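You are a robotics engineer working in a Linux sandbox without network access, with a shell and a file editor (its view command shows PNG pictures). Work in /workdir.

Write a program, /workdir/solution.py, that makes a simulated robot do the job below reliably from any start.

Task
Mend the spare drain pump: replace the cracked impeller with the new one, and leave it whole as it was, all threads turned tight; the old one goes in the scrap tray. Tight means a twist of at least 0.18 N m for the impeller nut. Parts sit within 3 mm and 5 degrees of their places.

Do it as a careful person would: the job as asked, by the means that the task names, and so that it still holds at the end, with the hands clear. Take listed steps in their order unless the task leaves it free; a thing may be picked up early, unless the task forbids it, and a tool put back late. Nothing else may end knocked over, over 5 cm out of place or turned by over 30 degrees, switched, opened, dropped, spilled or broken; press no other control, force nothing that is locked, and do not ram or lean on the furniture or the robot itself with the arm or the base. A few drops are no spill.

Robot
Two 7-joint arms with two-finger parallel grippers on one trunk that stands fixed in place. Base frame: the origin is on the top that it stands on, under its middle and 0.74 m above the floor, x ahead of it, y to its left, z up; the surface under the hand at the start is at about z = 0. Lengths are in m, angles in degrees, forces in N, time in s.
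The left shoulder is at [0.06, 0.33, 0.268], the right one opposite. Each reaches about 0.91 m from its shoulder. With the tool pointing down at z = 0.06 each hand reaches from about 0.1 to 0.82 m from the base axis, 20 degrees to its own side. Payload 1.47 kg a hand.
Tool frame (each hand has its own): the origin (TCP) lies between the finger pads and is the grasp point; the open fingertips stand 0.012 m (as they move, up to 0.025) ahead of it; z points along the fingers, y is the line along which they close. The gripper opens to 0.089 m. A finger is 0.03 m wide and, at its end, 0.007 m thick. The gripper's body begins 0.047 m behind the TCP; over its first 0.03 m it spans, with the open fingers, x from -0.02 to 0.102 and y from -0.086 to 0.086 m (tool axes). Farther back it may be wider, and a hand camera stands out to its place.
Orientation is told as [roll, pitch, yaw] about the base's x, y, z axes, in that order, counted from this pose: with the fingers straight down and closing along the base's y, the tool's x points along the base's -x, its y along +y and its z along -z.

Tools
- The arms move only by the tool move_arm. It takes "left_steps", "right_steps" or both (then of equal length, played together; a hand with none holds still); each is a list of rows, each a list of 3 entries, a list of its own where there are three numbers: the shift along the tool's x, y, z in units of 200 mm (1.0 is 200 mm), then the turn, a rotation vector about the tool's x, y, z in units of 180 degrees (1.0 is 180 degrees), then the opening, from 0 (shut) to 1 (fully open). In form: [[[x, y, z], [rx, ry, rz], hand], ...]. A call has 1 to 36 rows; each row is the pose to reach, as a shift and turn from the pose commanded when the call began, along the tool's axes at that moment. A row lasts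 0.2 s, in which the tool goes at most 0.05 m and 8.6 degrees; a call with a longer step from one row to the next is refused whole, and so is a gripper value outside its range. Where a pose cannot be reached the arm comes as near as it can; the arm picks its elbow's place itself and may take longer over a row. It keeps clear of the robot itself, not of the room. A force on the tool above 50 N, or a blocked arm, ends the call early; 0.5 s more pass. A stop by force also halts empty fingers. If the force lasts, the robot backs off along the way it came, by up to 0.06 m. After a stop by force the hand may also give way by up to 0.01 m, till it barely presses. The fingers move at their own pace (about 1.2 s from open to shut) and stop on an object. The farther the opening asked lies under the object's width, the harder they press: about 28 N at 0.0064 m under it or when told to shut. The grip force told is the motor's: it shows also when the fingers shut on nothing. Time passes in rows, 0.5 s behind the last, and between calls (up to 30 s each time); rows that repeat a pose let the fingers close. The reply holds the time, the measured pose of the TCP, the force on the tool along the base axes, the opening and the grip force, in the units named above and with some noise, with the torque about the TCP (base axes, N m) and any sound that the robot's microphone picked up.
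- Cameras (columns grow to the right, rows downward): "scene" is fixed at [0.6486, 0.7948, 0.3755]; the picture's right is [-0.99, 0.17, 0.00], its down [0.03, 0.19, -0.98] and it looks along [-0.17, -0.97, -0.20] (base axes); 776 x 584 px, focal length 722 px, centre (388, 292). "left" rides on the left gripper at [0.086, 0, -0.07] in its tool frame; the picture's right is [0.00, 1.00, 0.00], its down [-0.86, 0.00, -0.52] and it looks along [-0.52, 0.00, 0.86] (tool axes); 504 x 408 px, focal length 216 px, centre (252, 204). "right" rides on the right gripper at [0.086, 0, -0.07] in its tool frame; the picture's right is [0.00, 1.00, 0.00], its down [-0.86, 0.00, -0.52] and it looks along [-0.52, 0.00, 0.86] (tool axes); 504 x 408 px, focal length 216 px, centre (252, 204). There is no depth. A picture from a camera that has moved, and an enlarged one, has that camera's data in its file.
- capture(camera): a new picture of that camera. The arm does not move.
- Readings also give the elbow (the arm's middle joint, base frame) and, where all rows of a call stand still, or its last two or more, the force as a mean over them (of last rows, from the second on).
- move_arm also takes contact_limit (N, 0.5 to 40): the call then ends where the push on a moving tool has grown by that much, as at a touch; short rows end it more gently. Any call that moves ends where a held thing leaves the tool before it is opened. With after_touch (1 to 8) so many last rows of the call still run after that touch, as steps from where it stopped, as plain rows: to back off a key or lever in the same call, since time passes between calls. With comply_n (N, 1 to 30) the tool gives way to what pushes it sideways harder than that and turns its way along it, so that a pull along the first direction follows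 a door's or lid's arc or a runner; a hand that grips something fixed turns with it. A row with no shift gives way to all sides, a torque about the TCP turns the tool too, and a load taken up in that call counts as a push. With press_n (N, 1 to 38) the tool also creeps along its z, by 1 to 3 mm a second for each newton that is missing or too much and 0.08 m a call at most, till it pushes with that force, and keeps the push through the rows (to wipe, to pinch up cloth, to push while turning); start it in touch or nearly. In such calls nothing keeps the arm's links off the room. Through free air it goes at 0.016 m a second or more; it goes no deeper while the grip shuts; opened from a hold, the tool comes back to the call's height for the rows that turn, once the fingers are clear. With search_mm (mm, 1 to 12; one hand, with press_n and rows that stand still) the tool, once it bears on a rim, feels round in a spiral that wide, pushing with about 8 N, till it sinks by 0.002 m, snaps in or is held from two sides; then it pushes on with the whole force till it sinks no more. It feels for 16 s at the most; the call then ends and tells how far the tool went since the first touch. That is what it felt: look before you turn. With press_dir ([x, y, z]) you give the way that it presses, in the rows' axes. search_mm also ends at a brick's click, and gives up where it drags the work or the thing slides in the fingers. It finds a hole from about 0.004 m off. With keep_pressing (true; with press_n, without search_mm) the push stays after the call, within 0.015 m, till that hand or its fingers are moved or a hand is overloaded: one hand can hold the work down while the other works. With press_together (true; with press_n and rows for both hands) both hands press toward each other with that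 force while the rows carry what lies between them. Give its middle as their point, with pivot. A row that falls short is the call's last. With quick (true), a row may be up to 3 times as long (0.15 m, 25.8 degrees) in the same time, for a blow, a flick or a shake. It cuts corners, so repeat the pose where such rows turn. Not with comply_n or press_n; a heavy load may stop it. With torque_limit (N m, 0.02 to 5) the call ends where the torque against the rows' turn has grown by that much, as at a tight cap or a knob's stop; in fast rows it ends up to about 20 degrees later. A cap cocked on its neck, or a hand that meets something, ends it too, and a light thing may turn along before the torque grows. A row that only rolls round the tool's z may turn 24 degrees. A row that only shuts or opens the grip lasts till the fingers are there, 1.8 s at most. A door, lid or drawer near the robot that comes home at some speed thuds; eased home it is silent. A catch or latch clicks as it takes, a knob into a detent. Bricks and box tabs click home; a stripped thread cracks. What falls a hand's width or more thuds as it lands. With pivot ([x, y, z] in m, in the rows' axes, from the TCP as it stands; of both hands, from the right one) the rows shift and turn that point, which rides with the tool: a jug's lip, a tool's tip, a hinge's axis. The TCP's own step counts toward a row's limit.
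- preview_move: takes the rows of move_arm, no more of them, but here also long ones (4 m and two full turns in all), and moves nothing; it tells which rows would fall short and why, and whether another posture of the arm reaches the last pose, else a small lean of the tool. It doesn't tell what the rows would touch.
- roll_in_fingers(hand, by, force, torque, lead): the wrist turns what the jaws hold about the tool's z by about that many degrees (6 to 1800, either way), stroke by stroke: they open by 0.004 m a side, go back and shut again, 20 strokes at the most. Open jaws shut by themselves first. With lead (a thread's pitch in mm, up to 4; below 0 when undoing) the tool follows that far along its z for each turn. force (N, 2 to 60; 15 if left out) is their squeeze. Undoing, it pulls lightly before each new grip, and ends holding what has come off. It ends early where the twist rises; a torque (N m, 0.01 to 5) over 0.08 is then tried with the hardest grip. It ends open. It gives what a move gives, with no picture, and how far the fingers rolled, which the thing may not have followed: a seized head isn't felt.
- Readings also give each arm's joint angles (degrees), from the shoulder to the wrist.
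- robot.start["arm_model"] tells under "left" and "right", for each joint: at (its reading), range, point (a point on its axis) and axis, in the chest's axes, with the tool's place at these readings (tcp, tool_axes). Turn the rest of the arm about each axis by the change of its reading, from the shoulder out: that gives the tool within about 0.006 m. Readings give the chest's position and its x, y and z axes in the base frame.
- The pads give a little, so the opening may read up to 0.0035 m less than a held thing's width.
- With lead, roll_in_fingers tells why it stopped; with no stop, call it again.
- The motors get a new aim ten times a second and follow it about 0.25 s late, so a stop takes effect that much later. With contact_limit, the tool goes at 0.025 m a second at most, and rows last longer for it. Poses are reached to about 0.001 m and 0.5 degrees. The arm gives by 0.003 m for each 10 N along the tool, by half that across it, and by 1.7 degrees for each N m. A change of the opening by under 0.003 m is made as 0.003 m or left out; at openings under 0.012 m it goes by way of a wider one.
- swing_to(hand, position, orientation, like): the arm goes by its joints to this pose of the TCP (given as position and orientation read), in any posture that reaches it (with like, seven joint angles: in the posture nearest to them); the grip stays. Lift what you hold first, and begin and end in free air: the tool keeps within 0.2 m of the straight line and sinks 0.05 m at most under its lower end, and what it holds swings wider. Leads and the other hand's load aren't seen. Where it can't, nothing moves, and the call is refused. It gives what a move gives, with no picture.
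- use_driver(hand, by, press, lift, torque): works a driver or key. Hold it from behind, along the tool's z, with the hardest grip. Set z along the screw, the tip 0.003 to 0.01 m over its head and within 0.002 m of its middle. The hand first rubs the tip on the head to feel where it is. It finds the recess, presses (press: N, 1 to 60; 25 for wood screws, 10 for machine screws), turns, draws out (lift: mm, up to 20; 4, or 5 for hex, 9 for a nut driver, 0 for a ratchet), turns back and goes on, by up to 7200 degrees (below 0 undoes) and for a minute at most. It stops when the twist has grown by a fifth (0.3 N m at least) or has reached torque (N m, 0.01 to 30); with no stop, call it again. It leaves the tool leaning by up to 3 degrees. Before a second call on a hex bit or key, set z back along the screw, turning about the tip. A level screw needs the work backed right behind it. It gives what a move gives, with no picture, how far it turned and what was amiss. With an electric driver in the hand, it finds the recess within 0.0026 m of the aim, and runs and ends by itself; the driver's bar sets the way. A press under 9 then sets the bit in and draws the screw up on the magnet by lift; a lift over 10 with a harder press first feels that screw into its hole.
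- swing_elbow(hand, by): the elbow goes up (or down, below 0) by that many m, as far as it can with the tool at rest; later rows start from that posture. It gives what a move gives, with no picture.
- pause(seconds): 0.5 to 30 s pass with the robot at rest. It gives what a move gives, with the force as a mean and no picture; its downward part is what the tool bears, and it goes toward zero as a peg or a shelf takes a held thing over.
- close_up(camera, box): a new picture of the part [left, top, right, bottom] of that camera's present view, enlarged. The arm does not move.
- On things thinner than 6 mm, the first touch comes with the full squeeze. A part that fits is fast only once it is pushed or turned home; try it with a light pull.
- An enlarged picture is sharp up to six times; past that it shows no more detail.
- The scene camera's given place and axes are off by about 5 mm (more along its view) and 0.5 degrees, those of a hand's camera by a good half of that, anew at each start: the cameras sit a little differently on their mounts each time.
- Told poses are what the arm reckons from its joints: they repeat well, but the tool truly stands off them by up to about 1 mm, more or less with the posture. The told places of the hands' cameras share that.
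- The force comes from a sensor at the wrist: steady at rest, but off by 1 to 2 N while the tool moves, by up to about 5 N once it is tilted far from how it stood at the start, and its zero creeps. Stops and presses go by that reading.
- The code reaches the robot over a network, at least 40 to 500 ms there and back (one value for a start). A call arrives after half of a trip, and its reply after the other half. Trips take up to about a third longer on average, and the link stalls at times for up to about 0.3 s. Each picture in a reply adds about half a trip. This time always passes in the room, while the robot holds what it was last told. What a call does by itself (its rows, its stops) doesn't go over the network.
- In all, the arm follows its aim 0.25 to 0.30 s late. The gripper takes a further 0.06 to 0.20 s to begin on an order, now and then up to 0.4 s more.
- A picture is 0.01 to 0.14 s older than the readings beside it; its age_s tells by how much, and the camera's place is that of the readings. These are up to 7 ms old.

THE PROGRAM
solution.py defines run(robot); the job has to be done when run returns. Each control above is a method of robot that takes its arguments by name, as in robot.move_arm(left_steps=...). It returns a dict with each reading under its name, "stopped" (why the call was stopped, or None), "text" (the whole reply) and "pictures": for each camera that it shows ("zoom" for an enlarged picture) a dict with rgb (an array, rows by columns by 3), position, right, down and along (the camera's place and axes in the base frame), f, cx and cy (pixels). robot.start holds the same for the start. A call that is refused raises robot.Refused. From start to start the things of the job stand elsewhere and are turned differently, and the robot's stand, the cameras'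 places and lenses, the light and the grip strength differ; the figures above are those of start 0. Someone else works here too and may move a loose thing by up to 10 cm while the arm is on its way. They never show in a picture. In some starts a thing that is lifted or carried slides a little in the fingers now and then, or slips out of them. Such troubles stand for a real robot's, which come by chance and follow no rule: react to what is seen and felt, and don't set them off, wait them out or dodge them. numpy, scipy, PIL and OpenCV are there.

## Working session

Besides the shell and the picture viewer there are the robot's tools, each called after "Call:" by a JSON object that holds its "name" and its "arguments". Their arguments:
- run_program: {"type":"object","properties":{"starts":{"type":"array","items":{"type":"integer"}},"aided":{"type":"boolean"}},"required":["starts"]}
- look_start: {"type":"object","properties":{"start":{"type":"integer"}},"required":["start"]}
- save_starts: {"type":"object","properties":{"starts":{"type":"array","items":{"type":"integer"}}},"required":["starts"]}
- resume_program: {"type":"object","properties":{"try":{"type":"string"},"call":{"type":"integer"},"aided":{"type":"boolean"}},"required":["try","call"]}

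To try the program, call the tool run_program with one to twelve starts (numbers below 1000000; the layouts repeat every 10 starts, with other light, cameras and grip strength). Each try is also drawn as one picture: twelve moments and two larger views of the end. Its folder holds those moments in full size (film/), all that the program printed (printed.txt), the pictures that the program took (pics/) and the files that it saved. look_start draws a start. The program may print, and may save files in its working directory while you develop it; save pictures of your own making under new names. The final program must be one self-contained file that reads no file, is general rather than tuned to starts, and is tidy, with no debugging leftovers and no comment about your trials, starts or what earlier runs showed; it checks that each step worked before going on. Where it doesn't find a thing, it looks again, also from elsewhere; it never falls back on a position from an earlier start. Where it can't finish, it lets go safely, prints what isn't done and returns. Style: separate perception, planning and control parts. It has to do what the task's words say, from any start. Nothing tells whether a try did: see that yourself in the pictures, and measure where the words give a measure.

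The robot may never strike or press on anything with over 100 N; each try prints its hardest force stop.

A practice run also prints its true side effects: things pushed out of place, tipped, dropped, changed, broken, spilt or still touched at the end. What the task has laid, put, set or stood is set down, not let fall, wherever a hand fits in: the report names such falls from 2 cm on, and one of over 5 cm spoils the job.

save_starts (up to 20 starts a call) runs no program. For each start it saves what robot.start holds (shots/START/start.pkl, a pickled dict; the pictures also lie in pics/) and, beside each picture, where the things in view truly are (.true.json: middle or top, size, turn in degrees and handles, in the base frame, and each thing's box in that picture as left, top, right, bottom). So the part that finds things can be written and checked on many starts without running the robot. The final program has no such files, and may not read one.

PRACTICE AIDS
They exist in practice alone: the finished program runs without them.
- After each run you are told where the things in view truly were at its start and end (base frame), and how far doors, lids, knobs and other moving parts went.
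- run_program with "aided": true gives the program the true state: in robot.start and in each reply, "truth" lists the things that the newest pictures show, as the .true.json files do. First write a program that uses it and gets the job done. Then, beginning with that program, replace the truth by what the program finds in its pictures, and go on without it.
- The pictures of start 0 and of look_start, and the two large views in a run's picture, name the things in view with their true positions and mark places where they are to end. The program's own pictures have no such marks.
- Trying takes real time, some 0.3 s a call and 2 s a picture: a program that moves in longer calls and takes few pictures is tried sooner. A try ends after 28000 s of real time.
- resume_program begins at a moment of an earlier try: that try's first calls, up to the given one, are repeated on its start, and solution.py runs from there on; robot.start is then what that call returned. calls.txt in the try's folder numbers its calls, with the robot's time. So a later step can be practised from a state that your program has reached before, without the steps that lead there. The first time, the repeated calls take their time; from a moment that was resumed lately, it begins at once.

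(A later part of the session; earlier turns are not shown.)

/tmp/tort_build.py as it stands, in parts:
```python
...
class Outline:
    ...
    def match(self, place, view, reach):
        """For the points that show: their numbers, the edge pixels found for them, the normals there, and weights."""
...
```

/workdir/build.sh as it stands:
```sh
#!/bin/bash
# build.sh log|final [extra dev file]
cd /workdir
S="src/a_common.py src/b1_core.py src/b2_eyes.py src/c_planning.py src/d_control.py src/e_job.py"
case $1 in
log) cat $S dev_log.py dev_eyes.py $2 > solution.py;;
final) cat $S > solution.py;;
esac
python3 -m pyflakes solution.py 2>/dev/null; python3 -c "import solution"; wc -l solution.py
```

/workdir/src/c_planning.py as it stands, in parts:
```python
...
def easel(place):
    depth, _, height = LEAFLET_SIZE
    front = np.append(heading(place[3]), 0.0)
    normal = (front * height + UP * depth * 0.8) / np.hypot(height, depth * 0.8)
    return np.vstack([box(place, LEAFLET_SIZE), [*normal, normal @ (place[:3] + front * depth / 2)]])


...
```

```bash
cd /workdir; ls runs/066_start165 runs/066_start165/film; grep -n "leaflet" runs/066_start165/log.txt | head; grep "travel\|swing\|raise_elbow" runs/066_start165/log.txt | cut -c1-190 | sed -n 1,24p;  echo ...; sed -n '/=== fit_plate/,$p' runs/066_start165/log.txt | cut -c1-190
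```

```text
runs/066_start165:
calls.txt
film
film.png
log.txt
pics
printed.txt
solution.py
views.pkl

runs/066_start165/film:
00_0s.png
01_31s.png
02_55s.png
03_82s.png
04_112s.png
05_143s.png
06_195s.png
07_240s.png
08_300s.png
09_382s.png
10_478s.png
11_582s.png
  2 2.7 l swing<roll_wrist<look_round 0 p 0.4144 0.2086 0.4152 o 0.0 0.1 90.2 F -0.1 -0.2 0.2 Tz 0.01 w 0.0888 g 0.1 q 82 -29 -44 103 -20 98 -51 ez 0.54 | 
  4 5.4 l swing<roll_wrist<look_round 0 p 0.4143 0.2081 0.415 o 0.1 0.0 -179.8 F 0.3 0.1 0.2 Tz 0.0 w 0.0888 g 0.0 q 84 -29 -45 103 -20 98 40 ez 0.54 | 
  6 8.0 l swing<roll_wrist<look_round 0 p 0.4143 0.2085 0.4146 o -0.1 -0.2 -89.9 F 0.1 0.0 0.0 Tz 0.0 w 0.0888 g 0.0 q 85 -30 -46 103 -21 98 130 ez 0.54 | 
  9 10.8 r swing<roll_wrist<look_round 0 p 0.3544 -0.1673 0.4289 o 0.0 -0.2 -89.9 F 0.0 -0.3 0.2 Tz 0.0 w 0.0888 g 0.0 q 67 -27 -26 106 -12 99 -48 ez 0.55 | 
 11 13.5 r swing<roll_wrist<look_round 0 p 0.3541 -0.1674 0.4288 o 0.0 -0.1 -179.8 F -0.1 -0.1 0.0 Tz 0.0 w 0.0888 g 0.0 q 62 -27 -23 106 -10 98 40 ez 0.55 | 
 13 16.1 r swing<roll_wrist<look_round 0 p 0.3537 -0.1671 0.4287 o -0.1 0.2 90.1 F 0.3 0.0 0.1 Tz 0.0 w 0.0888 g 0.0 q 57 -26 -20 107 -9 98 128 ez 0.55 | 
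 15 30.7 r swing<park_helper<survey 0 p 0.4201 -0.5501 0.4198 o 0.2 0.0 -64.9 F 0.0 -0.3 0.2 Tz 0.01 w 0.0888 g 0.2 q 83 -59 -52 89 -54 122 -102 ez 0.45 | 
 17 34.2 l travel<sight_pump<sight_strainer 14 p 0.1313 0.078 0.3112 o 0.0 0.2 -119.3 F -0.3 -0.4 -0.4 Tz 0.0 w 0.0888 g 0.2 q 93 -45 -13 139 -9 85 146 ez 0.51 | 
 20 36.4 l travel<sight_pump<sight_strainer 7 p 0.1306 0.0785 0.2723 o -0.2 -0.1 150.7 F 0.3 -0.2 0.3 Tz 0.0 w 0.0888 g 0.0 q 119 -53 -31 144 -24 85 72 ez 0.48 | 
 21 37.9 l raise_elbow<travel<sight_pump 0 p 0.1312 0.0788 0.2716 o -0.3 0.0 150.8 F 0.2 -0.1 0.1 Tz 0.0 w 0.0888 g 0.0 q 77 -44 -2 146 -2 78 47 ez 0.52 |  left hand out of reach, approached
 24 39.7 l travel<sight_pump<sight_strainer 5 p 0.1314 0.0784 0.3124 o -0.1 0.3 60.6 F -0.2 -0.1 0.4 Tz 0.0 w 0.0888 g 0.0 q 103 -47 -19 139 -14 86 -29 ez 0.5 | 
 25 40.7 l raise_elbow<travel<sight_pump 0 p 0.1311 0.0786 0.312 o -0.1 0.1 60.9 F -0.1 -0.1 -0.1 Tz 0.0 w 0.0888 g 0.0 q 96 -46 -15 139 -10 85 -32 ez 0.51 |  left hand out of reach, approac
 28 43.0 l travel<sight_pump<sight_strainer 7 p 0.1314 0.0783 0.2727 o 0.2 0.1 -29.1 F -0.2 -0.2 0.2 Tz 0.0 w 0.0888 g 0.1 q 121 -54 -32 144 -25 86 -106 ez 0.48 | 
 29 44.4 l raise_elbow<travel<sight_pump 0 p 0.1309 0.0787 0.2722 o 0.2 0.0 -29.0 F 0.2 -0.2 -0.1 Tz 0.0 w 0.0888 g 0.0 q 90 -45 -11 146 -8 79 -126 ez 0.51 |  left hand out of reach, approac
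 32 49.6 l travel<approach<pick 20 p 0.1295 0.0806 0.2612 o -0.1 -0.3 105.8 F 0.1 -0.4 0.0 Tz -0.01 w 0.0888 g 0.0 q 53 -46 16 148 12 78 -12 ez 0.51 | 
 41 61.8 l travel<set_down<set_aside 15 p 0.3295 0.3149 0.1161 o 0.2 -0.1 177.0 F -0.6 -0.1 -0.9 Tz 0.0 w 0.0391 g 28.0 q 12 -31 -10 165 -7 46 5 ez 0.54 | 
 47 70.6 l travel<sight_pump<sight_plate 15 p 0.1291 0.0797 0.284 o -0.2 0.0 -119.4 F -0.3 -0.2 -0.1 Tz 0.0 w 0.0883 g 0.1 q 15 -61 37 142 32 94 97 ez 0.45 | 
 48 72.2 l raise_elbow<travel<sight_pump 0 p 0.1296 0.08 0.2839 o -0.1 -0.1 -119.6 F -0.1 -0.3 0.1 Tz -0.01 w 0.0883 g 0.0 q 58 -46 12 144 9 81 125 ez 0.51 |  left hand out of reach, approac
 51 74.4 l travel<sight_pump<sight_plate 7 p 0.1297 0.0798 0.2444 o -0.1 -0.1 150.4 F -0.2 0.0 -0.1 Tz 0.0 w 0.0883 g 0.0 q 82 -44 -6 151 -5 74 50 ez 0.51 | 
 54 76.2 l travel<sight_pump<sight_plate 5 p 0.1299 0.08 0.2845 o -0.1 0.3 60.1 F -0.1 -0.1 -0.1 Tz 0.0 w 0.0883 g 0.0 q 108 -50 -24 144 -18 84 -25 ez 0.49 | 
 55 77.4 l raise_elbow<travel<sight_pump 0 p 0.1299 0.08 0.2843 o -0.1 0.1 60.5 F -0.1 -0.2 0.0 Tz -0.01 w 0.0883 g 0.0 q 88 -45 -9 144 -7 80 -38 ez 0.51 |  left hand out of reach, approache
 58 79.6 l travel<sight_pump<sight_plate 7 p 0.1301 0.0801 0.2446 o 0.3 -0.2 -29.5 F -0.1 -0.3 0.3 Tz 0.0 w 0.0883 g 0.1 q 111 -51 -28 150 -22 79 -112 ez 0.49 | 
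 59 80.9 l raise_elbow<travel<sight_pump 0 p 0.1296 0.0802 0.2444 o 0.3 -0.3 -29.3 F -0.1 -0.5 0.3 Tz 0.0 w 0.0883 g 0.2 q 82 -44 -6 151 -4 74 -130 ez 0.51 |  left hand out of reach, approac
 62 85.7 l travel<approach<pick 17 p 0.1297 0.0805 0.2339 o 0.1 0.1 65.8 F -0.2 -0.1 0.2 Tz 0.0 w 0.0883 g 0.1 q 57 -46 14 152 10 73 -50 ez 0.51 | 
...
=== fit_plate call 250 t 512.8
252 520.8 l travel<approach<pick 30 p 0.5102 0.316 0.093 o 0.1 0.0 158.3 F -0.3 -0.4 0.3 Tz 0.0 w 0.0883 g 0.0 q 56 14 -55 131 18 42 -33 ez 0.54 | 
      measure inlet plate [  0.5094   0.3136   0.     352.2516] 0.85 true None
254 523.0 l grip<pick<take 3 p 0.5094 0.3149 0.0569 o 0.1 0.0 158.2 F -0.2 -0.4 0.2 Tz -0.01 w 0.0665 g 0.0 q 52 20 -49 132 25 38 -38 ez 0.53 | 
255 524.8 l grip<pick<take 6 contact=5 p 0.5095 0.3138 0.0329 o 0.1 0.0 158.2 F -0.2 -0.5 0.4 Tz 0.0 w 0.0665 g 0.1 q 48 24 -45 132 30 35 -41 ez 0.52 | 
256 526.8 l grip<pick<take 1 p 0.5093 0.3134 0.0332 o -0.3 0.2 158.2 F -0.5 -0.3 0.7 Tz -0.01 w 0.0427 g 27.1 q 49 23 -45 132 29 34 -41 ez 0.52 | 
257 528.2 l lift<pick<take 4 p 0.5099 0.3137 0.0485 o -0.3 0.2 158.2 F -0.2 -0.3 -0.8 Tz 0.0 w 0.0427 g 27.0 q 50 21 -48 132 26 36 -39 ez 0.53 | 
258 529.0 l lift<pick<take 1 p 0.5094 0.3135 0.072 o 0.1 0.0 158.2 F 0.0 -0.1 -0.5 Tz -0.01 w 0.0427 g 26.9 q 53 17 -51 132 21 40 -35 ez 0.54 | 
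      hold [ 0.0001 -0.      0.032 ] 194.2 0.0 change [ 0.0001  0.     -0.0002] 0.0 [np.float64(0.7)] true None
261 537.0 l travel<bring<fit 34 p 0.1296 0.0806 0.2242 o -0.2 0.0 -14.7 F 0.1 -0.4 -0.2 Tz -0.01 w 0.0425 g 27.3 q 110 -51 -29 153 -23 75 -98 ez 0.49 | 
262 538.3 l raise_elbow<travel<bring 0 p 0.1298 0.0805 0.2241 o -0.1 -0.1 -14.6 F 0.0 -0.3 -0.4 Tz 0.0 w 0.0425 g 27.1 q 81 -44 -5 154 -4 70 -116 ez 0.52 |  left hand out of reach, approache
      hold [0.0002 0.     0.0382] 195.4 0.0 change [0.0001 0.     0.0062] 1.3 [np.float64(0.72)] true None
264 539.3 l bring<fit<fit_plate 1 p 0.13 0.0805 0.2049 o 0.1 0.0 -15.9 F 0.1 -0.4 -0.5 Tz 0.01 w 0.0425 g 27.2 q 81 -43 -6 157 -4 67 -118 ez 0.52 | 
265 543.9 l lower<goes_home<ease_in 20 contact=4 p 0.1302 0.0795 0.1805 o -0.1 0.4 -15.8 F 0.2 -0.9 -0.3 Tz 0.04 w 0.0425 g 27.0 q 81 -41 -6 160 -4 62 -118 ez 0.52 | stopped in row 20 (left 
266 545.3 l fit<fit_plate<_attempt 4 press_n=8 p 0.1301 0.0789 0.1808 o -0.1 0.0 -16.0 F -1.9 1.4 7.2 Tz -0.08 w 0.0425 g 27.2 q 81 -41 -6 160 -5 62 -118 ez 0.52 | 
267 546.1 l relax<release<leave_seated 1 p 0.1302 0.0794 0.1806 o 0.0 0.0 -15.9 F 0.9 0.3 2.8 Tz 0.01 w 0.0425 g 27.0 q 81 -42 -6 160 -5 62 -118 ez 0.52 | 
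268 547.8 l release<leave_seated<fit 3 p 0.1297 0.0801 0.2394 o -0.1 -0.1 -15.9 F -0.2 -0.4 0.3 Tz 0.0 w 0.066 g 0.0 q 81 -44 -5 152 -4 73 -118 ez 0.51 | 
      measure inlet plate [  0.1299   0.0798   0.142  179.5859] 0.79 true None
=== fit_strainer call 269 t 547.8
271 552.2 l travel<approach<pick 14 p 0.0298 -0.1647 0.1165 o 0.2 -0.2 26.6 F 0.0 -0.5 0.6 Tz -0.01 w 0.0888 g 0.1 q 85 13 9 120 -3 47 -58 ez 0.54 | 
      measure strainer [  0.0288  -0.1644   0.     227.4828] 0.72 true None
273 554.9 l grip<pick<take 3 p 0.0291 -0.1639 0.0811 o 0.2 -0.2 26.7 F 0.0 -0.5 -0.2 Tz -0.01 w 0.06 g 0.1 q 85 17 9 122 -4 42 -57 ez 0.53 | 
274 556.7 l grip<pick<take 6 contact=5 p 0.0289 -0.1642 0.0575 o 0.1 0.3 26.6 F -0.2 -0.1 0.4 Tz 0.0 w 0.06 g 0.1 q 84 20 9 122 -4 38 -57 ez 0.53 | 
275 558.6 l grip<pick<take 1 p 0.029 -0.1643 0.0577 o 0.1 0.3 26.7 F -0.1 -0.9 0.2 Tz 0.01 w 0.0391 g 26.4 q 84 20 9 123 -4 38 -57 ez 0.53 | 
276 560.1 l lift<pick<take 4 p 0.029 -0.1637 0.0744 o 0.2 -0.2 26.7 F -0.2 -0.2 -0.9 Tz -0.01 w 0.0391 g 27.5 q 84 18 9 122 -4 41 -56 ez 0.53 | 
277 560.9 l lift<pick<take 1 p 0.0284 -0.1637 0.0975 o -0.1 0.0 26.7 F 0.3 0.1 -0.9 Tz 0.0 w 0.0391 g 28.1 q 84 15 10 121 -4 44 -57 ez 0.54 | 
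      hold [0.0005 0.     0.0563] 201.0 0.0 change [ 0.0005  0.     -0.0019] 0.0 [np.float64(0.69)] true None
280 564.6 l travel<bring<fit_strainer 14 p 0.1309 0.0795 0.256 o 0.0 0.0 -21.6 F -0.3 -0.2 -0.9 Tz 0.01 w 0.0389 g 26.1 q 80 -44 -5 149 -4 76 -124 ez 0.51 | 
      hold [0.0009 0.     0.0577] 200.9 0.0 change [0.0004 0.     0.0013] -0.0 [np.float64(0.75)] true None
282 565.6 l bring<fit_strainer<_attempt 1 p 0.1317 0.0791 0.2344 o 0.0 -0.1 -21.5 F -0.4 -0.4 -0.8 Tz -0.01 w 0.0389 g 26.3 q 80 -44 -5 152 -4 72 -124 ez 0.52 | 
283 571.0 l lower<goes_home<ease_in 25 contact=4 p 0.1309 0.0789 0.203 o -0.1 0.0 -21.6 F -0.1 0.2 0.6 Tz -0.01 w 0.0389 g 26.4 q 80 -43 -5 157 -4 66 -124 ez 0.52 | stopped in row 24 (left h
284 573.0 l fit_strainer<_attempt<_run_code 7 press_n=22 p 0.1311 0.0784 0.2023 o 0.1 0.0 -21.6 F -2.8 9.7 20.7 Tz 0.0 w 0.0389 g 26.2 q 80 -42 -5 157 -4 66 -124 ez 0.52 | 
285 575.1 l fit_strainer<_attempt<_run_code 7 press_n=30 p 0.1306 0.0792 0.2018 o -0.1 -0.3 -21.2 F -3.6 10.6 30.6 Tz -0.05 w 0.0389 g 26.5 q 80 -43 -5 157 -4 66 -123 ez 0.52 |  heard: snap
286 575.9 l relax<release<leave_seated 1 p 0.1306 0.0794 0.2018 o -0.2 -0.4 -21.1 F 1.3 -9.1 5.8 Tz 0.05 w 0.0389 g 26.4 q 80 -43 -5 157 -4 66 -123 ez 0.52 | 
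287 576.7 l relax<release<leave_seated 1 p 0.1306 0.0794 0.2018 o -0.2 -0.4 -21.1 F 1.2 -9.1 6.0 Tz 0.04 w 0.0389 g 25.9 q 80 -43 -5 157 -4 66 -123 ez 0.52 | 
288 577.7 l relax<release<leave_seated 2 p 0.1306 0.0794 0.2018 o -0.3 -0.4 -21.1 F 1.2 -9.4 5.8 Tz 0.04 w 0.0389 g 26.0 q 80 -43 -5 157 -4 66 -123 ez 0.52 | 
289 580.0 l release<leave_seated<fit_strainer 3 p 0.1298 0.0835 0.2561 o -0.1 0.1 -21.1 F -0.2 0.0 0.4 Tz 0.0 w 0.06 g 0.0 q 80 -45 -5 149 -3 76 -124 ez 0.51 | 
      measure strainer [  0.1295   0.08     0.144  179.5923] 0.73 true None
=== withdraw call 290 t 580.0
291 582.4 l withdraw<_attempt<_run_code 5 p 0.1306 0.0812 0.3971 o -0.1 0.4 -21.6 F -0.3 -0.6 0.4 Tz 0.0 w 0.0888 g 0.1 q 80 -40 -4 123 -2 97 -124 ez 0.53 | 
The pump is mended.
```

View /workdir/runs/066_start165/film.png

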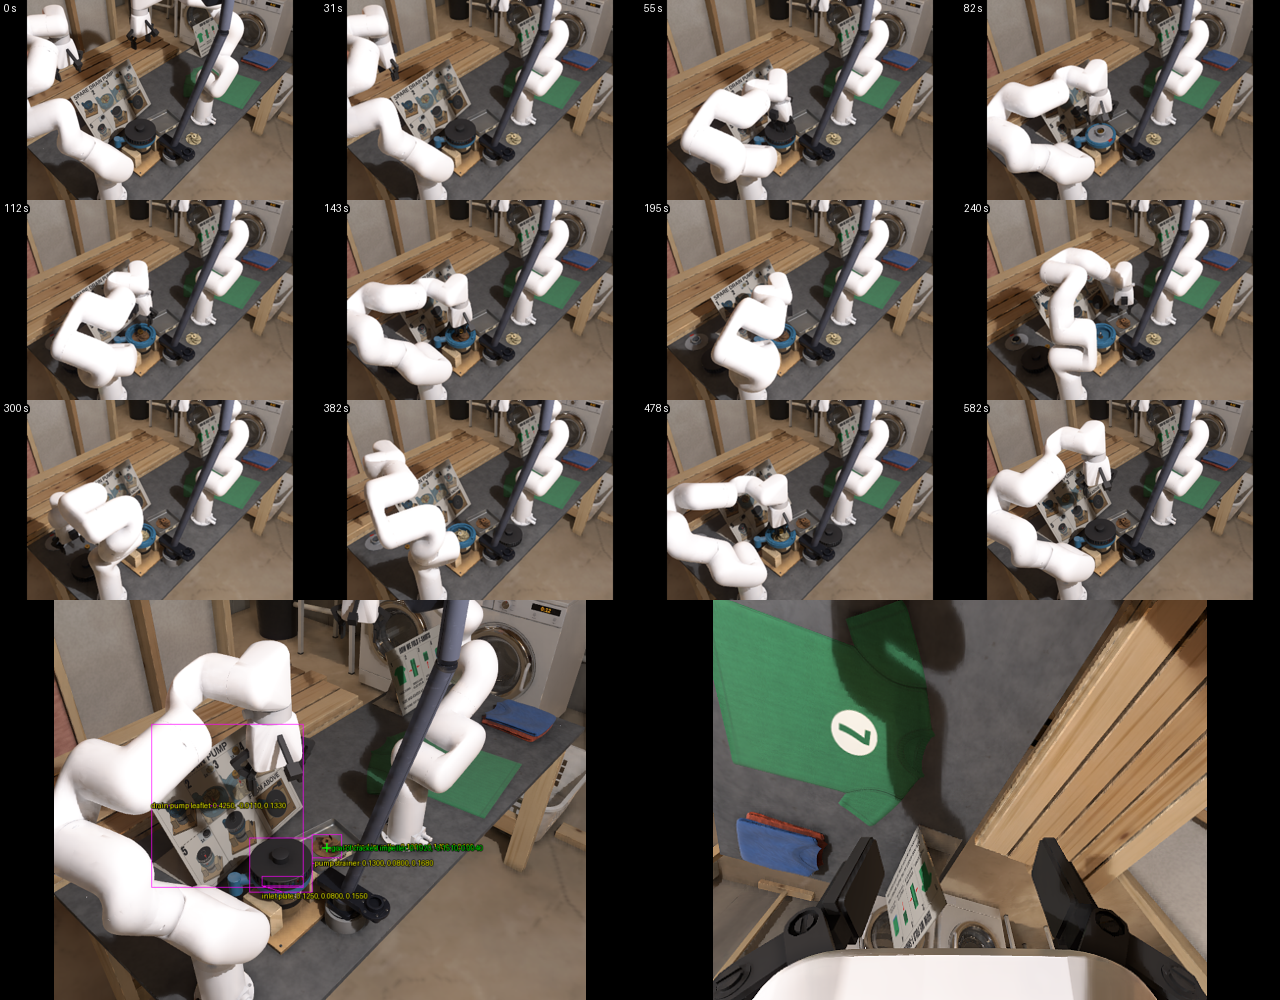

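```bash
cd /workdir; python3 - <<'EOF'
import cv2, numpy as np, glob
fs = sorted(glob.glob('runs/066_start165/film/*.png'))
ims = [cv2.imread(f) for f in fs]
print(ims[0].shape)
H,W = ims[0].shape[:2]
# leaflet's right part
x0,x1,y0,y1 = int(W*0.2),int(W*0.55),int(H*0.25),int(H*0.75)
tiles=[]
for f,im in zip(fs,ims):
    d = cv2.absdiff(im,ims[1])[y0:y1,x0:x1]
    t = np.clip(d.astype(int)*4,0,255).astype(np.uint8).copy()
    cv2.putText(t,f.split('/')[-1],(3,14),0,0.45,(0,255,255),1)
    tiles.append(t)
rows=[np.hstack(tiles[i:i+4]) for i in (0,4,8)]
cv2.imwrite('/tmp/d165.png',np.vstack(rows))
EOF
cat kin.py | head -60; cat margins.py
```

```text
(400, 640, 3)
import numpy as np, util
from scipy.spatial.transform import Rotation as Rot
from scipy.optimize import least_squares
d=util.start(3); FD=np.diag([-1.,1,-1])
def fk(h,q):
    m=d['arm_model'][h]; P=np.array(m['point'])+d['chest position'];A=np.array(m['axis']);at=np.array(m['at'])
    R=np.eye(3);t=np.zeros(3);pts=[]
    for i in range(7):
        pts.append(R@P[i]+t)
        r=Rot.from_rotvec(A[i]/np.linalg.norm(A[i])*np.radians(q[i]-at[i])).as_matrix()
        t=R@(P[i]-r@P[i])+t; R=R@r
    return R@(np.array(m['tcp'])+d['chest position'])+t, R@np.array(m['tool_axes']).T, np.array(pts)
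if __name__=='__main__':
  for tgt in [(0.40,-0.58,0.40),(0.35,-0.62,0.40),(0.42,-0.55,0.42),(0.3,-0.68,0.4)]:
    for j1 in (85,100):
        def res(x):
            p,R,_=fk('right',[j1,*x,-100]); return np.r_[p-tgt,R[:2,2]*0.3]
        r=least_squares(res,[-40,-60,105,-30,100])
        q=[j1,*r.x,-100]; p,R,pts=fk('right',q)
        print(tgt,np.round(q),round(r.cost,6),'elbow',pts[3],Rot.from_matrix(R@FD).as_euler('xyz',degrees=True))
import glob,re,sys
for f in sorted(sum([glob.glob(f'runs/{p}*/log.txt') for p in sys.argv[1:]],[])):
    L=open(f).read().split('\n'); step=''; tz=[]; imp=[]; old=[]; holds=[]; pump=None; snap=False; last=None; w=0
    for l in L:
        if l.startswith('==='): step=l.split()[1]
        if 'sight [' in l: pump=float(l.split('[')[1].split(']')[0].split()[3])
        if 'tighten_nut' in l: tz.append(float(re.search(r'Tz (\S+)',l)[1]))
        if step=='fit_impeller' and 'measure new' in l: imp.append(float(l.split('[')[1].split(']')[0].split()[3]))
        if step=='scrap_impeller' and 'measure cr' in l: old.append(float(l.split('[')[1].split(']')[0].split()[3]))
        if step=='fit_impeller' and 'hold [' in l: holds.append(l.split('change')[1].split(']')[1].split()[0] if 'change' in l else '?')
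        if step=='fit_impeller' and ('wiggle' in l or 'feel_round' in l): w+=1
        if 'heard' in l and 'snap' in l: snap=True
    wr=lambda a:round((a-pump+90)%180-90,1)
    print(f[5:17],'pump',round(pump,1),'old',wr(old[0]) if old else None,'new',wr(imp[-1]) if imp else None,'holdchg',holds,'wig',w,'Tz',tz[-4:],'snap',snap)
```

View /tmp/d165.png

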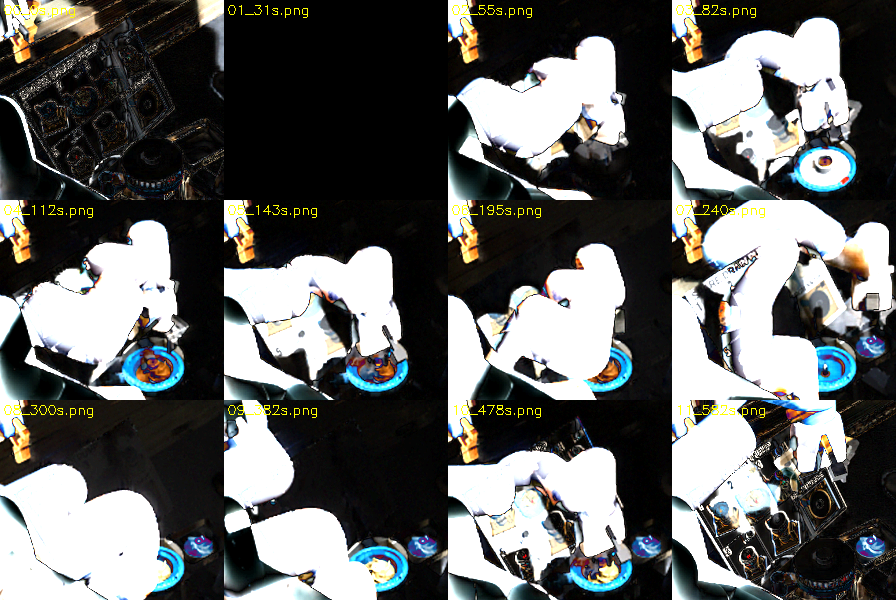

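```bash
cd /workdir; cat > t54.py <<'EOF'
import re, numpy as np, kin, solution as S
leaf = S.easel(np.array([0.424,-0.006,0,-83-90.]))
for a in (-173,7): 
    print('yaw',a)
    leaf = S.easel(np.array([0.424,-0.006,0,a]))
    for l in open('runs/066_start165/log.txt'):
        m = re.match(r'\s*(\d+) (\S+) l (\S+).* q (.*) ez', l)
        if m and 195 < int(m[1]) < 227:
            q = [float(x) for x in m[4].split()]
            p,R,pts = kin.fk('left', q)
            chain = np.vstack([pts[3:], p])
            ds=[]
            for A,B in zip(chain,chain[1:]):
                P = A+np.linspace(0,1,12)[:,None]*(B-A)
                ds.append((P@leaf[:,:3].T-leaf[:,3]).max(axis=1).min())
            cam = p+R@[0.086,0,-0.07]
            print(m[1], m[3][:20], np.round(ds,3), 'cam', round((leaf[:,:3]@cam-leaf[:,3]).max(),3), np.round(pts[4:],2).tolist())
    break
EOF
python3 t54.py; python3 - <<'EOF'
import pickle
import sys; sys.path.insert(0,'/workdir')
EOF
grep -n "survey\|bench" runs/066_start165/log.txt | head; sed -n 8,12p runs/066_start165/log.txt | cut -c1-250; cat dev_eyes.py | head -60
```

```text
yaw -173
197 travel<search<find [0.282 0.282 0.185 0.098] cam 0.105 [[0.29, 0.26, 0.55], [0.29, 0.26, 0.55], [0.36, 0.23, 0.45]]
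201 travel<approach<pick [0.179 0.179 0.078 0.047] cam 0.146 [[0.27, 0.28, 0.33], [0.27, 0.28, 0.33], [0.35, 0.28, 0.23]]
203 grip<pick<take [0.163 0.163 0.066 0.035] cam 0.133 [[0.28, 0.27, 0.3], [0.28, 0.27, 0.3], [0.36, 0.26, 0.2]]
204 grip<pick<take [0.15  0.15  0.062 0.029] cam 0.128 [[0.28, 0.26, 0.28], [0.28, 0.26, 0.28], [0.36, 0.26, 0.18]]
205 grip<pick<take [0.15  0.15  0.061 0.029] cam 0.128 [[0.28, 0.26, 0.28], [0.28, 0.26, 0.28], [0.36, 0.26, 0.18]]
206 lift<pick<take [0.16  0.16  0.063 0.032] cam 0.131 [[0.28, 0.26, 0.29], [0.28, 0.26, 0.29], [0.35, 0.26, 0.19]]
207 lift<pick<take [0.171 0.171 0.067 0.036] cam 0.134 [[0.28, 0.27, 0.31], [0.28, 0.27, 0.31], [0.35, 0.26, 0.22]]
210 travel<set_down<set_ [0.166 0.166 0.122 0.1  ] cam 0.169 [[0.3, 0.33, 0.35], [0.3, 0.33, 0.35], [0.36, 0.32, 0.24]]
212 set_down<set_aside<b [0.152 0.152 0.112 0.091] cam 0.159 [[0.29, 0.31, 0.3], [0.29, 0.31, 0.3], [0.35, 0.31, 0.2]]
213 lower<set_down<set_a [0.145 0.145 0.111 0.09 ] cam 0.158 [[0.29, 0.31, 0.28], [0.29, 0.31, 0.28], [0.35, 0.31, 0.18]]
214 release<set_down<set [0.166 0.166 0.121 0.098] cam 0.168 [[0.3, 0.33, 0.35], [0.3, 0.33, 0.35], [0.36, 0.32, 0.24]]
216 travel<approach<pick [0.2   0.2   0.086 0.085] cam 0.144 [[0.26, 0.29, 0.34], [0.26, 0.29, 0.34], [0.33, 0.28, 0.24]]
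218 grip<pick<take [0.179 0.179 0.092 0.091] cam 0.151 [[0.26, 0.3, 0.3], [0.26, 0.3, 0.3], [0.33, 0.29, 0.2]]
219 grip<pick<take [0.167 0.167 0.091 0.09 ] cam 0.15 [[0.26, 0.3, 0.28], [0.26, 0.3, 0.28], [0.33, 0.29, 0.18]]
220 grip<pick<take [0.167 0.167 0.09  0.089] cam 0.149 [[0.26, 0.3, 0.28], [0.26, 0.3, 0.28], [0.33, 0.29, 0.18]]
221 lift<pick<take [0.175 0.175 0.092 0.091] cam 0.151 [[0.26, 0.3, 0.29], [0.26, 0.3, 0.29], [0.33, 0.29, 0.19]]
222 lift<pick<take [0.19  0.19  0.093 0.093] cam 0.152 [[0.25, 0.3, 0.31], [0.25, 0.3, 0.31], [0.33, 0.29, 0.22]]
225 travel<bring<start_n [0.434 0.434 0.346 0.272] cam 0.248 [[0.08, 0.13, 0.46], [0.08, 0.13, 0.46], [0.13, 0.08, 0.37]]
226 raise_elbow<travel<b [0.419 0.419 0.347 0.27 ] cam 0.249 [[0.09, 0.14, 0.47], [0.09, 0.14, 0.47], [0.13, 0.08, 0.37]]
1:=== survey call 0 t 0
8:      bench True [  0.1309   0.0786   0.     180.0229] [  0.1925  -0.15     0.     167.5   ] [  0.424  -0.007   0.    186.   ] [ 0.0032 -0.1687 -0.      0.664 ]
9: 15 30.7 r swing<park_helper<survey 0 p 0.4201 -0.5501 0.4198 o 0.2 0.0 -64.9 F 0.0 -0.3 0.2 Tz 0.01 w 0.0888 g 0.2 q 83 -59 -52 89 -54 122 -102 ez 0.45 | 
      bench True [  0.1309   0.0786   0.     180.0229] [  0.1925  -0.15     0.     167.5   ] [  0.424  -0.007   0.    186.   ] [ 0.0032 -0.1687 -0.      0.664 ]
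 15 30.7 r swing<park_helper<survey 0 p 0.4201 -0.5501 0.4198 o 0.2 0.0 -64.9 F 0.0 -0.3 0.2 Tz 0.01 w 0.0888 g 0.2 q 83 -59 -52 89 -54 122 -102 ez 0.45 | 
=== sight_strainer call 15 t 30.7
 17 34.2 l travel<sight_pump<sight_strainer 14 p 0.1313 0.078 0.3112 o 0.0 0.2 -119.3 F -0.3 -0.4 -0.4 Tz 0.0 w 0.0888 g 0.2 q 93 -45 -13 139 -9 85 146 ez 0.51 | 
 20 36.4 l travel<sight_pump<sight_strainer 7 p 0.1306 0.0785 0.2723 o -0.2 -0.1 150.7 F 0.3 -0.2 0.3 Tz 0.0 w 0.0888 g 0.0 q 119 -53 -31 144 -24 85 72 ez 0.48 | 

NAMES = {STRAINER: 'pump strainer', PLATE: 'inlet plate', NUT: 'impeller nut', OLD_IMPELLER: 'cracked impeller', NEW_IMPELLER: 'new impeller'}
_Eyes, _best_of, _SUP = Eyes, best_of, [0]


def best_of(votes, least):
    _SUP[0] = round(max([v[0] for v in votes] + [0]), 2)
    return _best_of(votes, least)


def _thing(part, view):
    return next((t for t in view.rec.get('truth') or [] if t['name'] == NAMES[part.upright]), None)


def _true(part, view):
    t = _thing(part, view)
    return t and (t['centre'], t['tilt'])


def _cmp(part, view, p):
    t = _thing(part, view)
    if t is None or p is None: return f'true {_true(part, view)}'
    c = np.array(t['centre']) - np.append(0.0045 * heading(t['yaw'] - 90.0) * (part is PLATE), 0)
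    return f"err {np.round((p[:3] + stance(p)[:, 2] * part.height / 2 - c) * 1000, 1)} {wrap(p[3] - t['yaw'] + 90, part.period):.1f} tilt {t['tilt']}"


class Eyes(_Eyes):
    def view(s, picture, side, frame, opening):
        v = super().view(picture, side, frame, opening)
        v.rec = {k: x for k, x in picture.items() if k != 'rgb'}
        v.rec.update(side=side, frame=frame, opening=opening, asked=[], mount=s.mounts[side].copy()); _VIEWS.append(v.rec)
        return v

    def survey(s, views):
        for v in views: v.rec['asked'].append(('survey',))
        ok = super().survey(views); b = s.bench
        print('      bench', ok, b.pump, b.tray, b.leaflet, b.places.get(NEW_IMPELLER))
        return ok

    def find_tray(s, view):
        view.rec['asked'].append(('tray',)); super().find_tray(view); print('      tray', s.bench.tray, _SUP)

    def sight_pump(s, part, views):
        for v in views: v.rec['asked'].append(('sight', part.name))
        super().sight_pump(part, views)
        print('      sight', s.bench.pump, s.mounts[views[0].side], _cmp(part, views[0], s.bench.places[part]))

    def suspects(s, part, view):
        view.rec['asked'].append(('locate', part.name, None)); view.rec['bench'] = _pickle.dumps({k: v for k, v in vars(s.bench).items() if k not in ('room', 'places')})
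        r = super().suspects(part, view); print('      suspects', part.name, *r[:3], 'true', _true(part, view)); return r

    def measure(s, ways, view, guess):
        view.rec['asked'].append(('measure', ways[0].name, guess.copy(), len(ways))); view.rec['bench'] = _pickle.dumps({k: v for k, v in vars(s.bench).items() if k not in ('room', 'places')})
        r = sup, (way, p) = super().measure(ways, view, guess); view.rec['result'] = (sup, way.name, p.copy())
        print('      measure', way.name, p, round(sup, 2), _cmp(way, view, p)); return r

    def in_hand(s, hold, view):
        view.rec['asked'].append(('in_hand', hold.part.name, hold.offset, hold.yaw, hold.lean))
        h = super().in_hand(hold, view)
        p = h and np.append(view.frame[0] + view.frame[1] @ h.offset, h.yaw + bearing(view.frame[1][:, 1]) - 90)
```

```bash
cd /workdir; ./build.sh final; awk 'length>140{print FILENAME": "FNR}' solution.py; grep -n "print(\|open(\|pickle\|truth\|import " solution.py; grep -n -i "start [0-9]\|trial\|earlier run\|debug\|TODO" solution.py; rm -rf keep/src_final3; cp -r src keep/src_final3; cp solution.py keep/solution_final3.py; md5sum solution.py
```

```text
1922 solution.py
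11:from contextlib import suppress
12:from dataclasses import dataclass, field
13:from functools import lru_cache, partial
14:from itertools import islice, product
16:import cv2
17:import numpy as np
18:from scipy.ndimage import uniform_filter1d
19:from scipy.spatial.transform import Rotation
1912:                print(f"Trouble: {trouble}.")
1922:    print("Not done: " + "; ".join(name for name, _ in steps) + "." if steps else "The pump is mended.")
6bf20c1f08956543294a65998c61322f  solution.py
```

Call:
{"name": "run_program", "arguments": {"starts": [310,311,312,313,314,315,316,317,318,319,73521,645938], "aided": false}}

```text
start 310: the program ran to its end; ended at 461 s after 250 calls; force stops 0; side effects: none; picture: runs/067_start310/film.png
truly, at the start (base frame, m): new impeller middle [0.531, 0.046, 0.012], turned -113.0 degrees; inlet plate middle [0.424, -0.13, 0.155], turned 90.0 degrees; pump strainer middle [0.42, -0.13, 0.168], turned 90.0 degrees; scrap tray inside top [0.374, 0.104, 0.004], turned 99.0 degrees; drain pump leaflet middle [0.177, 0.009, 0.133], turned 90.0 degrees; scrap tray middle [0.374, 0.104, 0.014], turned 99.0 degrees
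truly, at the end (base frame, m): new impeller middle [0.42, -0.131, 0.137], turned -90.0 degrees; inlet plate middle [0.424, -0.131, 0.155], turned 92.0 degrees; pump strainer middle [0.42, -0.13, 0.168], turned 66.0 degrees; cracked impeller middle [0.373, 0.103, 0.016], turned 115.0 degrees; scrap tray inside top [0.374, 0.104, 0.004], turned 99.0 degrees; drain pump leaflet middle [0.177, 0.009, 0.133], turned 90.0 degrees; small green t-shirt middle [0.374, 0.634, 0.002], its own corners (two of the hem, then the upper outer ends) [[0.624, 0.497, 0.002], [0.584, 0.828, 0.002], [0.229, 0.871, 0.003], [0.291, 0.37, 0.003]], the middle of its top edge [0.173, 0.609, 0.002], 100% lying open
Trouble: the strainer slipped from the fingers.
The pump is mended.

start 311: the program ran to its end; ended at 452 s after 245 calls; force stops 0; side effects: none; picture: runs/067_start311/film.png
truly, at the start (base frame, m): new impeller middle [0.05, -0.121, 0.012], turned -70.0 degrees; pump strainer middle [0.13, 0.08, 0.168], turned -90.0 degrees; scrap tray inside top [0.23, -0.119, 0.004], turned -82.0 degrees; drain pump leaflet middle [0.452, -0.12, 0.133], turned -97.0 degrees
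truly, at the end (base frame, m): new impeller middle [0.13, 0.08, 0.137], turned -89.0 degrees; impeller nut middle [0.13, 0.08, 0.157], turned 36.0 degrees; pump strainer middle [0.13, 0.08, 0.168], turned -89.0 degrees; cracked impeller middle [0.23, -0.117, 0.016], turned -53.0 degrees; scrap tray inside top [0.23, -0.119, 0.004], turned -82.0 degrees; scrap tray middle [0.23, -0.119, 0.014], turned -82.0 degrees
The pump is mended.

start 312: the program ran to its end; ended at 505 s after 246 calls; force stops 0; side effects: none; picture: runs/067_start312/film.png
truly, at the start (base frame, m): new impeller middle [0.001, -0.127, 0.012], turned -135.0 degrees; pump strainer middle [0.13, 0.08, 0.168], turned -90.0 degrees; scrap tray inside top [0.176, -0.158, 0.004], turned -114.0 degrees; drain pump leaflet middle [0.452, -0.015, 0.133], turned -86.0 degrees; scrap tray middle [0.176, -0.158, 0.014], turned -114.0 degrees
truly, at the end (base frame, m): new impeller middle [0.13, 0.081, 0.137], turned 90.0 degrees; impeller nut middle [0.13, 0.08, 0.157], turned 34.0 degrees; pump strainer middle [0.13, 0.08, 0.168], turned -87.0 degrees; cracked impeller middle [0.174, -0.158, 0.016], turned -62.0 degrees; scrap tray inside top [0.176, -0.158, 0.004], turned -114.0 degrees
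The pump is mended.

start 313: the program ran to its end; ended at 571 s after 266 calls; force stops 0; side effects: none; picture: runs/067_start313/film.png
truly, at the start (base frame, m): new impeller middle [0.046, -0.228, 0.012], turned 91.0 degrees; inlet plate middle [0.126, 0.08, 0.155], turned -90.0 degrees; pump strainer middle [0.13, 0.08, 0.168], turned -90.0 degrees; scrap tray inside top [0.201, -0.1, 0.004], turned -90.0 degrees; drain pump leaflet middle [0.438, -0.05, 0.133], turned -101.0 degrees; scrap tray middle [0.201, -0.1, 0.014], turned -90.0 degrees
truly, at the end (base frame, m): new impeller middle [0.13, 0.08, 0.137], turned 87.0 degrees; inlet plate middle [0.126, 0.08, 0.155], turned -89.0 degrees; pump strainer middle [0.13, 0.08, 0.168], turned -90.0 degrees; cracked impeller middle [0.201, -0.101, 0.016], turned -57.0 degrees; scrap tray inside top [0.201, -0.1, 0.004], turned -90.0 degrees; scrap tray middle [0.201, -0.1, 0.014], turned -90.0 degrees
The pump is mended.

start 314: the program ran to its end; ended at 524 s after 260 calls; force stops 0; side effects: none; picture: runs/067_start314/film.png
truly, at the start (base frame, m): new impeller middle [0.003, -0.203, 0.012], turned 77.0 degrees; inlet plate middle [0.126, 0.03, 0.155], turned -90.0 degrees; pump strainer middle [0.13, 0.03, 0.168], turned -90.0 degrees; scrap tray inside top [0.205, -0.215, 0.004], turned -105.0 degrees; drain pump leaflet middle [0.433, -0.209, 0.133], turned -85.0 degrees; scrap tray middle [0.205, -0.215, 0.014], turned -105.0 degrees
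truly, at the end (base frame, m): inlet plate middle [0.126, 0.029, 0.155], turned -89.0 degrees; impeller nut middle [0.13, 0.03, 0.157], turned 32.0 degrees; pump strainer middle [0.13, 0.03, 0.168], turned -90.0 degrees; cracked impeller middle [0.205, -0.215, 0.016], turned -84.0 degrees; scrap tray inside top [0.205, -0.215, 0.004], turned -105.0 degrees
Trouble: the fingers missed the new impeller.
Trouble: the strainer slipped from the fingers.
The pump is mended.

start 315: the program ran to its end; ended at 479 s after 237 calls; force stops 0; side effects: none; picture: runs/067_start315/film.png
truly, at the start (base frame, m): new impeller middle [0.0, -0.17, 0.012], turned 152.0 degrees; pump strainer middle [0.13, 0.08, 0.168], turned -90.0 degrees; scrap tray inside top [0.192, -0.151, 0.004], turned -102.0 degrees; drain pump leaflet middle [0.424, -0.006, 0.133], turned -83.0 degrees
truly, at the end (base frame, m): new impeller middle [0.13, 0.081, 0.137], turned -90.0 degrees; impeller nut middle [0.13, 0.08, 0.157], turned 34.0 degrees; pump strainer middle [0.13, 0.08, 0.168], turned -88.0 degrees; cracked impeller middle [0.191, -0.151, 0.016], turned -58.0 degrees; scrap tray inside top [0.192, -0.151, 0.004], turned -102.0 degrees; drain pump leaflet middle [0.424, -0.006, 0.133], turned -83.0 degrees
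The pump is mended.

start 316: the program ran to its end; ended at 435 s after 229 calls; force stops 1, the hardest at 50 N; side effects: none; picture: runs/067_start316/film.png
truly, at the start (base frame, m): new impeller middle [0.012, -0.179, 0.012], turned 174.0 degrees; inlet plate middle [0.126, 0.08, 0.155], turned -90.0 degrees; pump strainer middle [0.13, 0.08, 0.168], turned -90.0 degrees; scrap tray inside top [0.178, -0.15, 0.004], turned -123.0 degrees; drain pump leaflet middle [0.436, -0.176, 0.133], turned -99.0 degrees
truly, at the end (base frame, m): new impeller middle [0.13, 0.08, 0.137], turned 90.0 degrees; inlet plate middle [0.126, 0.08, 0.155], turned -89.0 degrees; impeller nut middle [0.13, 0.08, 0.157], turned 34.0 degrees; pump strainer middle [0.13, 0.08, 0.168], turned -89.0 degrees; cracked impeller middle [0.177, -0.149, 0.016], turned -62.0 degrees; scrap tray inside top [0.178, -0.15, 0.004], turned -123.0 degrees
The pump is mended.

start 317: the program ran to its end; ended at 524 s after 246 calls; force stops 0; side effects: none; picture: runs/067_start317/film.png
truly, at the start (base frame, m): new impeller middle [0.071, -0.195, 0.012], turned -12.0 degrees; inlet plate middle [0.126, 0.08, 0.155], turned -90.0 degrees; pump strainer middle [0.13, 0.08, 0.168], turned -90.0 degrees; scrap tray inside top [0.205, -0.183, 0.004], turned -87.0 degrees; drain pump leaflet middle [0.438, -0.146, 0.133], turned -80.0 degrees; scrap tray middle [0.205, -0.183, 0.014], turned -87.0 degrees
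truly, at the end (base frame, m): inlet plate middle [0.126, 0.08, 0.155], turned -90.0 degrees; impeller nut middle [0.13, 0.08, 0.157], turned 38.0 degrees; pump strainer middle [0.13, 0.08, 0.168], turned -91.0 degrees; cracked impeller middle [0.205, -0.183, 0.016], turned -59.0 degrees; scrap tray inside top [0.205, -0.183, 0.004], turned -87.0 degrees
Trouble: the fingers missed the impeller nut.
The pump is mended.

start 318: the program ran to its end; ended at 505 s after 236 calls; force stops 0; side effects: none; picture: runs/067_start318/film.png
truly, at the start (base frame, m): new impeller middle [0.08, -0.2, 0.012], turned -50.0 degrees; pump strainer middle [0.13, 0.03, 0.168], turned -90.0 degrees; scrap tray inside top [0.257, -0.187, 0.004], turned -121.0 degrees; drain pump leaflet middle [0.476, -0.176, 0.133], turned -93.0 degrees; scrap tray middle [0.257, -0.187, 0.014], turned -121.0 degrees
truly, at the end (base frame, m): new impeller middle [0.13, 0.03, 0.137], turned 90.0 degrees; inlet plate middle [0.126, 0.03, 0.155], turned -89.0 degrees; pump strainer middle [0.13, 0.03, 0.168], turned -89.0 degrees; cracked impeller middle [0.256, -0.186, 0.016], turned -82.0 degrees; scrap tray inside top [0.257, -0.187, 0.004], turned -121.0 degrees
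The pump is mended.

start 319: the program ran to its end; ended at 542 s after 249 calls; force stops 0; side effects: none; picture: runs/067_start319/film.png
truly, at the start (base frame, m): new impeller middle [0.002, -0.141, 0.012], turned 121.0 degrees; pump strainer middle [0.13, 0.08, 0.168], turned -90.0 degrees; scrap tray inside top [0.16, -0.189, 0.004], turned -97.0 degrees; drain pump leaflet middle [0.409, -0.08, 0.133], turned -98.0 degrees
truly, at the end (base frame, m): new impeller middle [0.13, 0.08, 0.137], turned -90.0 degrees; pump strainer middle [0.13, 0.08, 0.168], turned -93.0 degrees; cracked impeller middle [0.159, -0.19, 0.016], turned 26.0 degrees; scrap tray inside top [0.16, -0.189, 0.004], turned -97.0 degrees; drain pump leaflet middle [0.409, -0.08, 0.133], turned -98.0 degrees
The pump is mended.

start 73521: the program ran to its end; ended at 456 s after 247 calls; force stops 0; side effects: none; picture: runs/067_start73521/film.png
truly, at the start (base frame, m): new impeller middle [0.05, -0.121, 0.012], turned -70.0 degrees; pump strainer middle [0.13, 0.08, 0.168], turned -90.0 degrees; scrap tray inside top [0.23, -0.119, 0.004], turned -82.0 degrees; drain pump leaflet middle [0.452, -0.12, 0.133], turned -97.0 degrees
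truly, at the end (base frame, m): new impeller middle [0.13, 0.08, 0.137], turned -90.0 degrees; impeller nut middle [0.13, 0.08, 0.157], turned 34.0 degrees; pump strainer middle [0.13, 0.08, 0.168], turned -92.0 degrees; cracked impeller middle [0.226, -0.118, 0.016], turned -54.0 degrees; scrap tray inside top [0.23, -0.119, 0.004], turned -82.0 degrees; scrap tray middle [0.23, -0.119, 0.014], turned -82.0 degrees
The pump is mended.

start 645938: the program ran to its end; ended at 470 s after 231 calls; force stops 8, the hardest at 50 N; side effects: none; picture: runs/067_start645938/film.png
truly, at the start (base frame, m): new impeller middle [0.08, -0.2, 0.012], turned -50.0 degrees; pump strainer middle [0.13, 0.03, 0.168], turned -90.0 degrees; scrap tray inside top [0.257, -0.187, 0.004], turned -121.0 degrees; drain pump leaflet middle [0.476, -0.176, 0.133], turned -93.0 degrees; scrap tray middle [0.257, -0.187, 0.014], turned -121.0 degrees
truly, at the end (base frame, m): new impeller middle [0.13, 0.03, 0.137], turned 91.0 degrees; inlet plate middle [0.511, 0.145, 0.013], turned 5.0 degrees; impeller nut middle [0.249, 0.104, 0.008], turned -29.0 degrees; pump strainer middle [0.359, 0.255, 0.024], turned -28.0 degrees; cracked impeller middle [0.255, -0.186, 0.016], turned -76.0 degrees; scrap tray inside top [0.257, -0.187, 0.004], turned -121.0 degrees
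Trouble: the strainer slipped from the fingers.
Trouble: the impeller nut slipped from the fingers.
Trouble: no fitting pose is in reach.
Trouble: the fingers missed the impeller nut.
Trouble: the fingers missed the impeller nut.
Trouble: the fingers missed the impeller nut.
Trouble: the fingers missed the impeller nut.
Trouble: the fingers missed the impeller nut.
Trouble: the fingers missed the impeller nut.
Trouble: the fingers missed the impeller nut.
Trouble: the fingers missed the impeller nut.
Trouble: the fingers missed the impeller nut.
Not done: tighten the nut; put back the inlet plate; put back the strainer.
```

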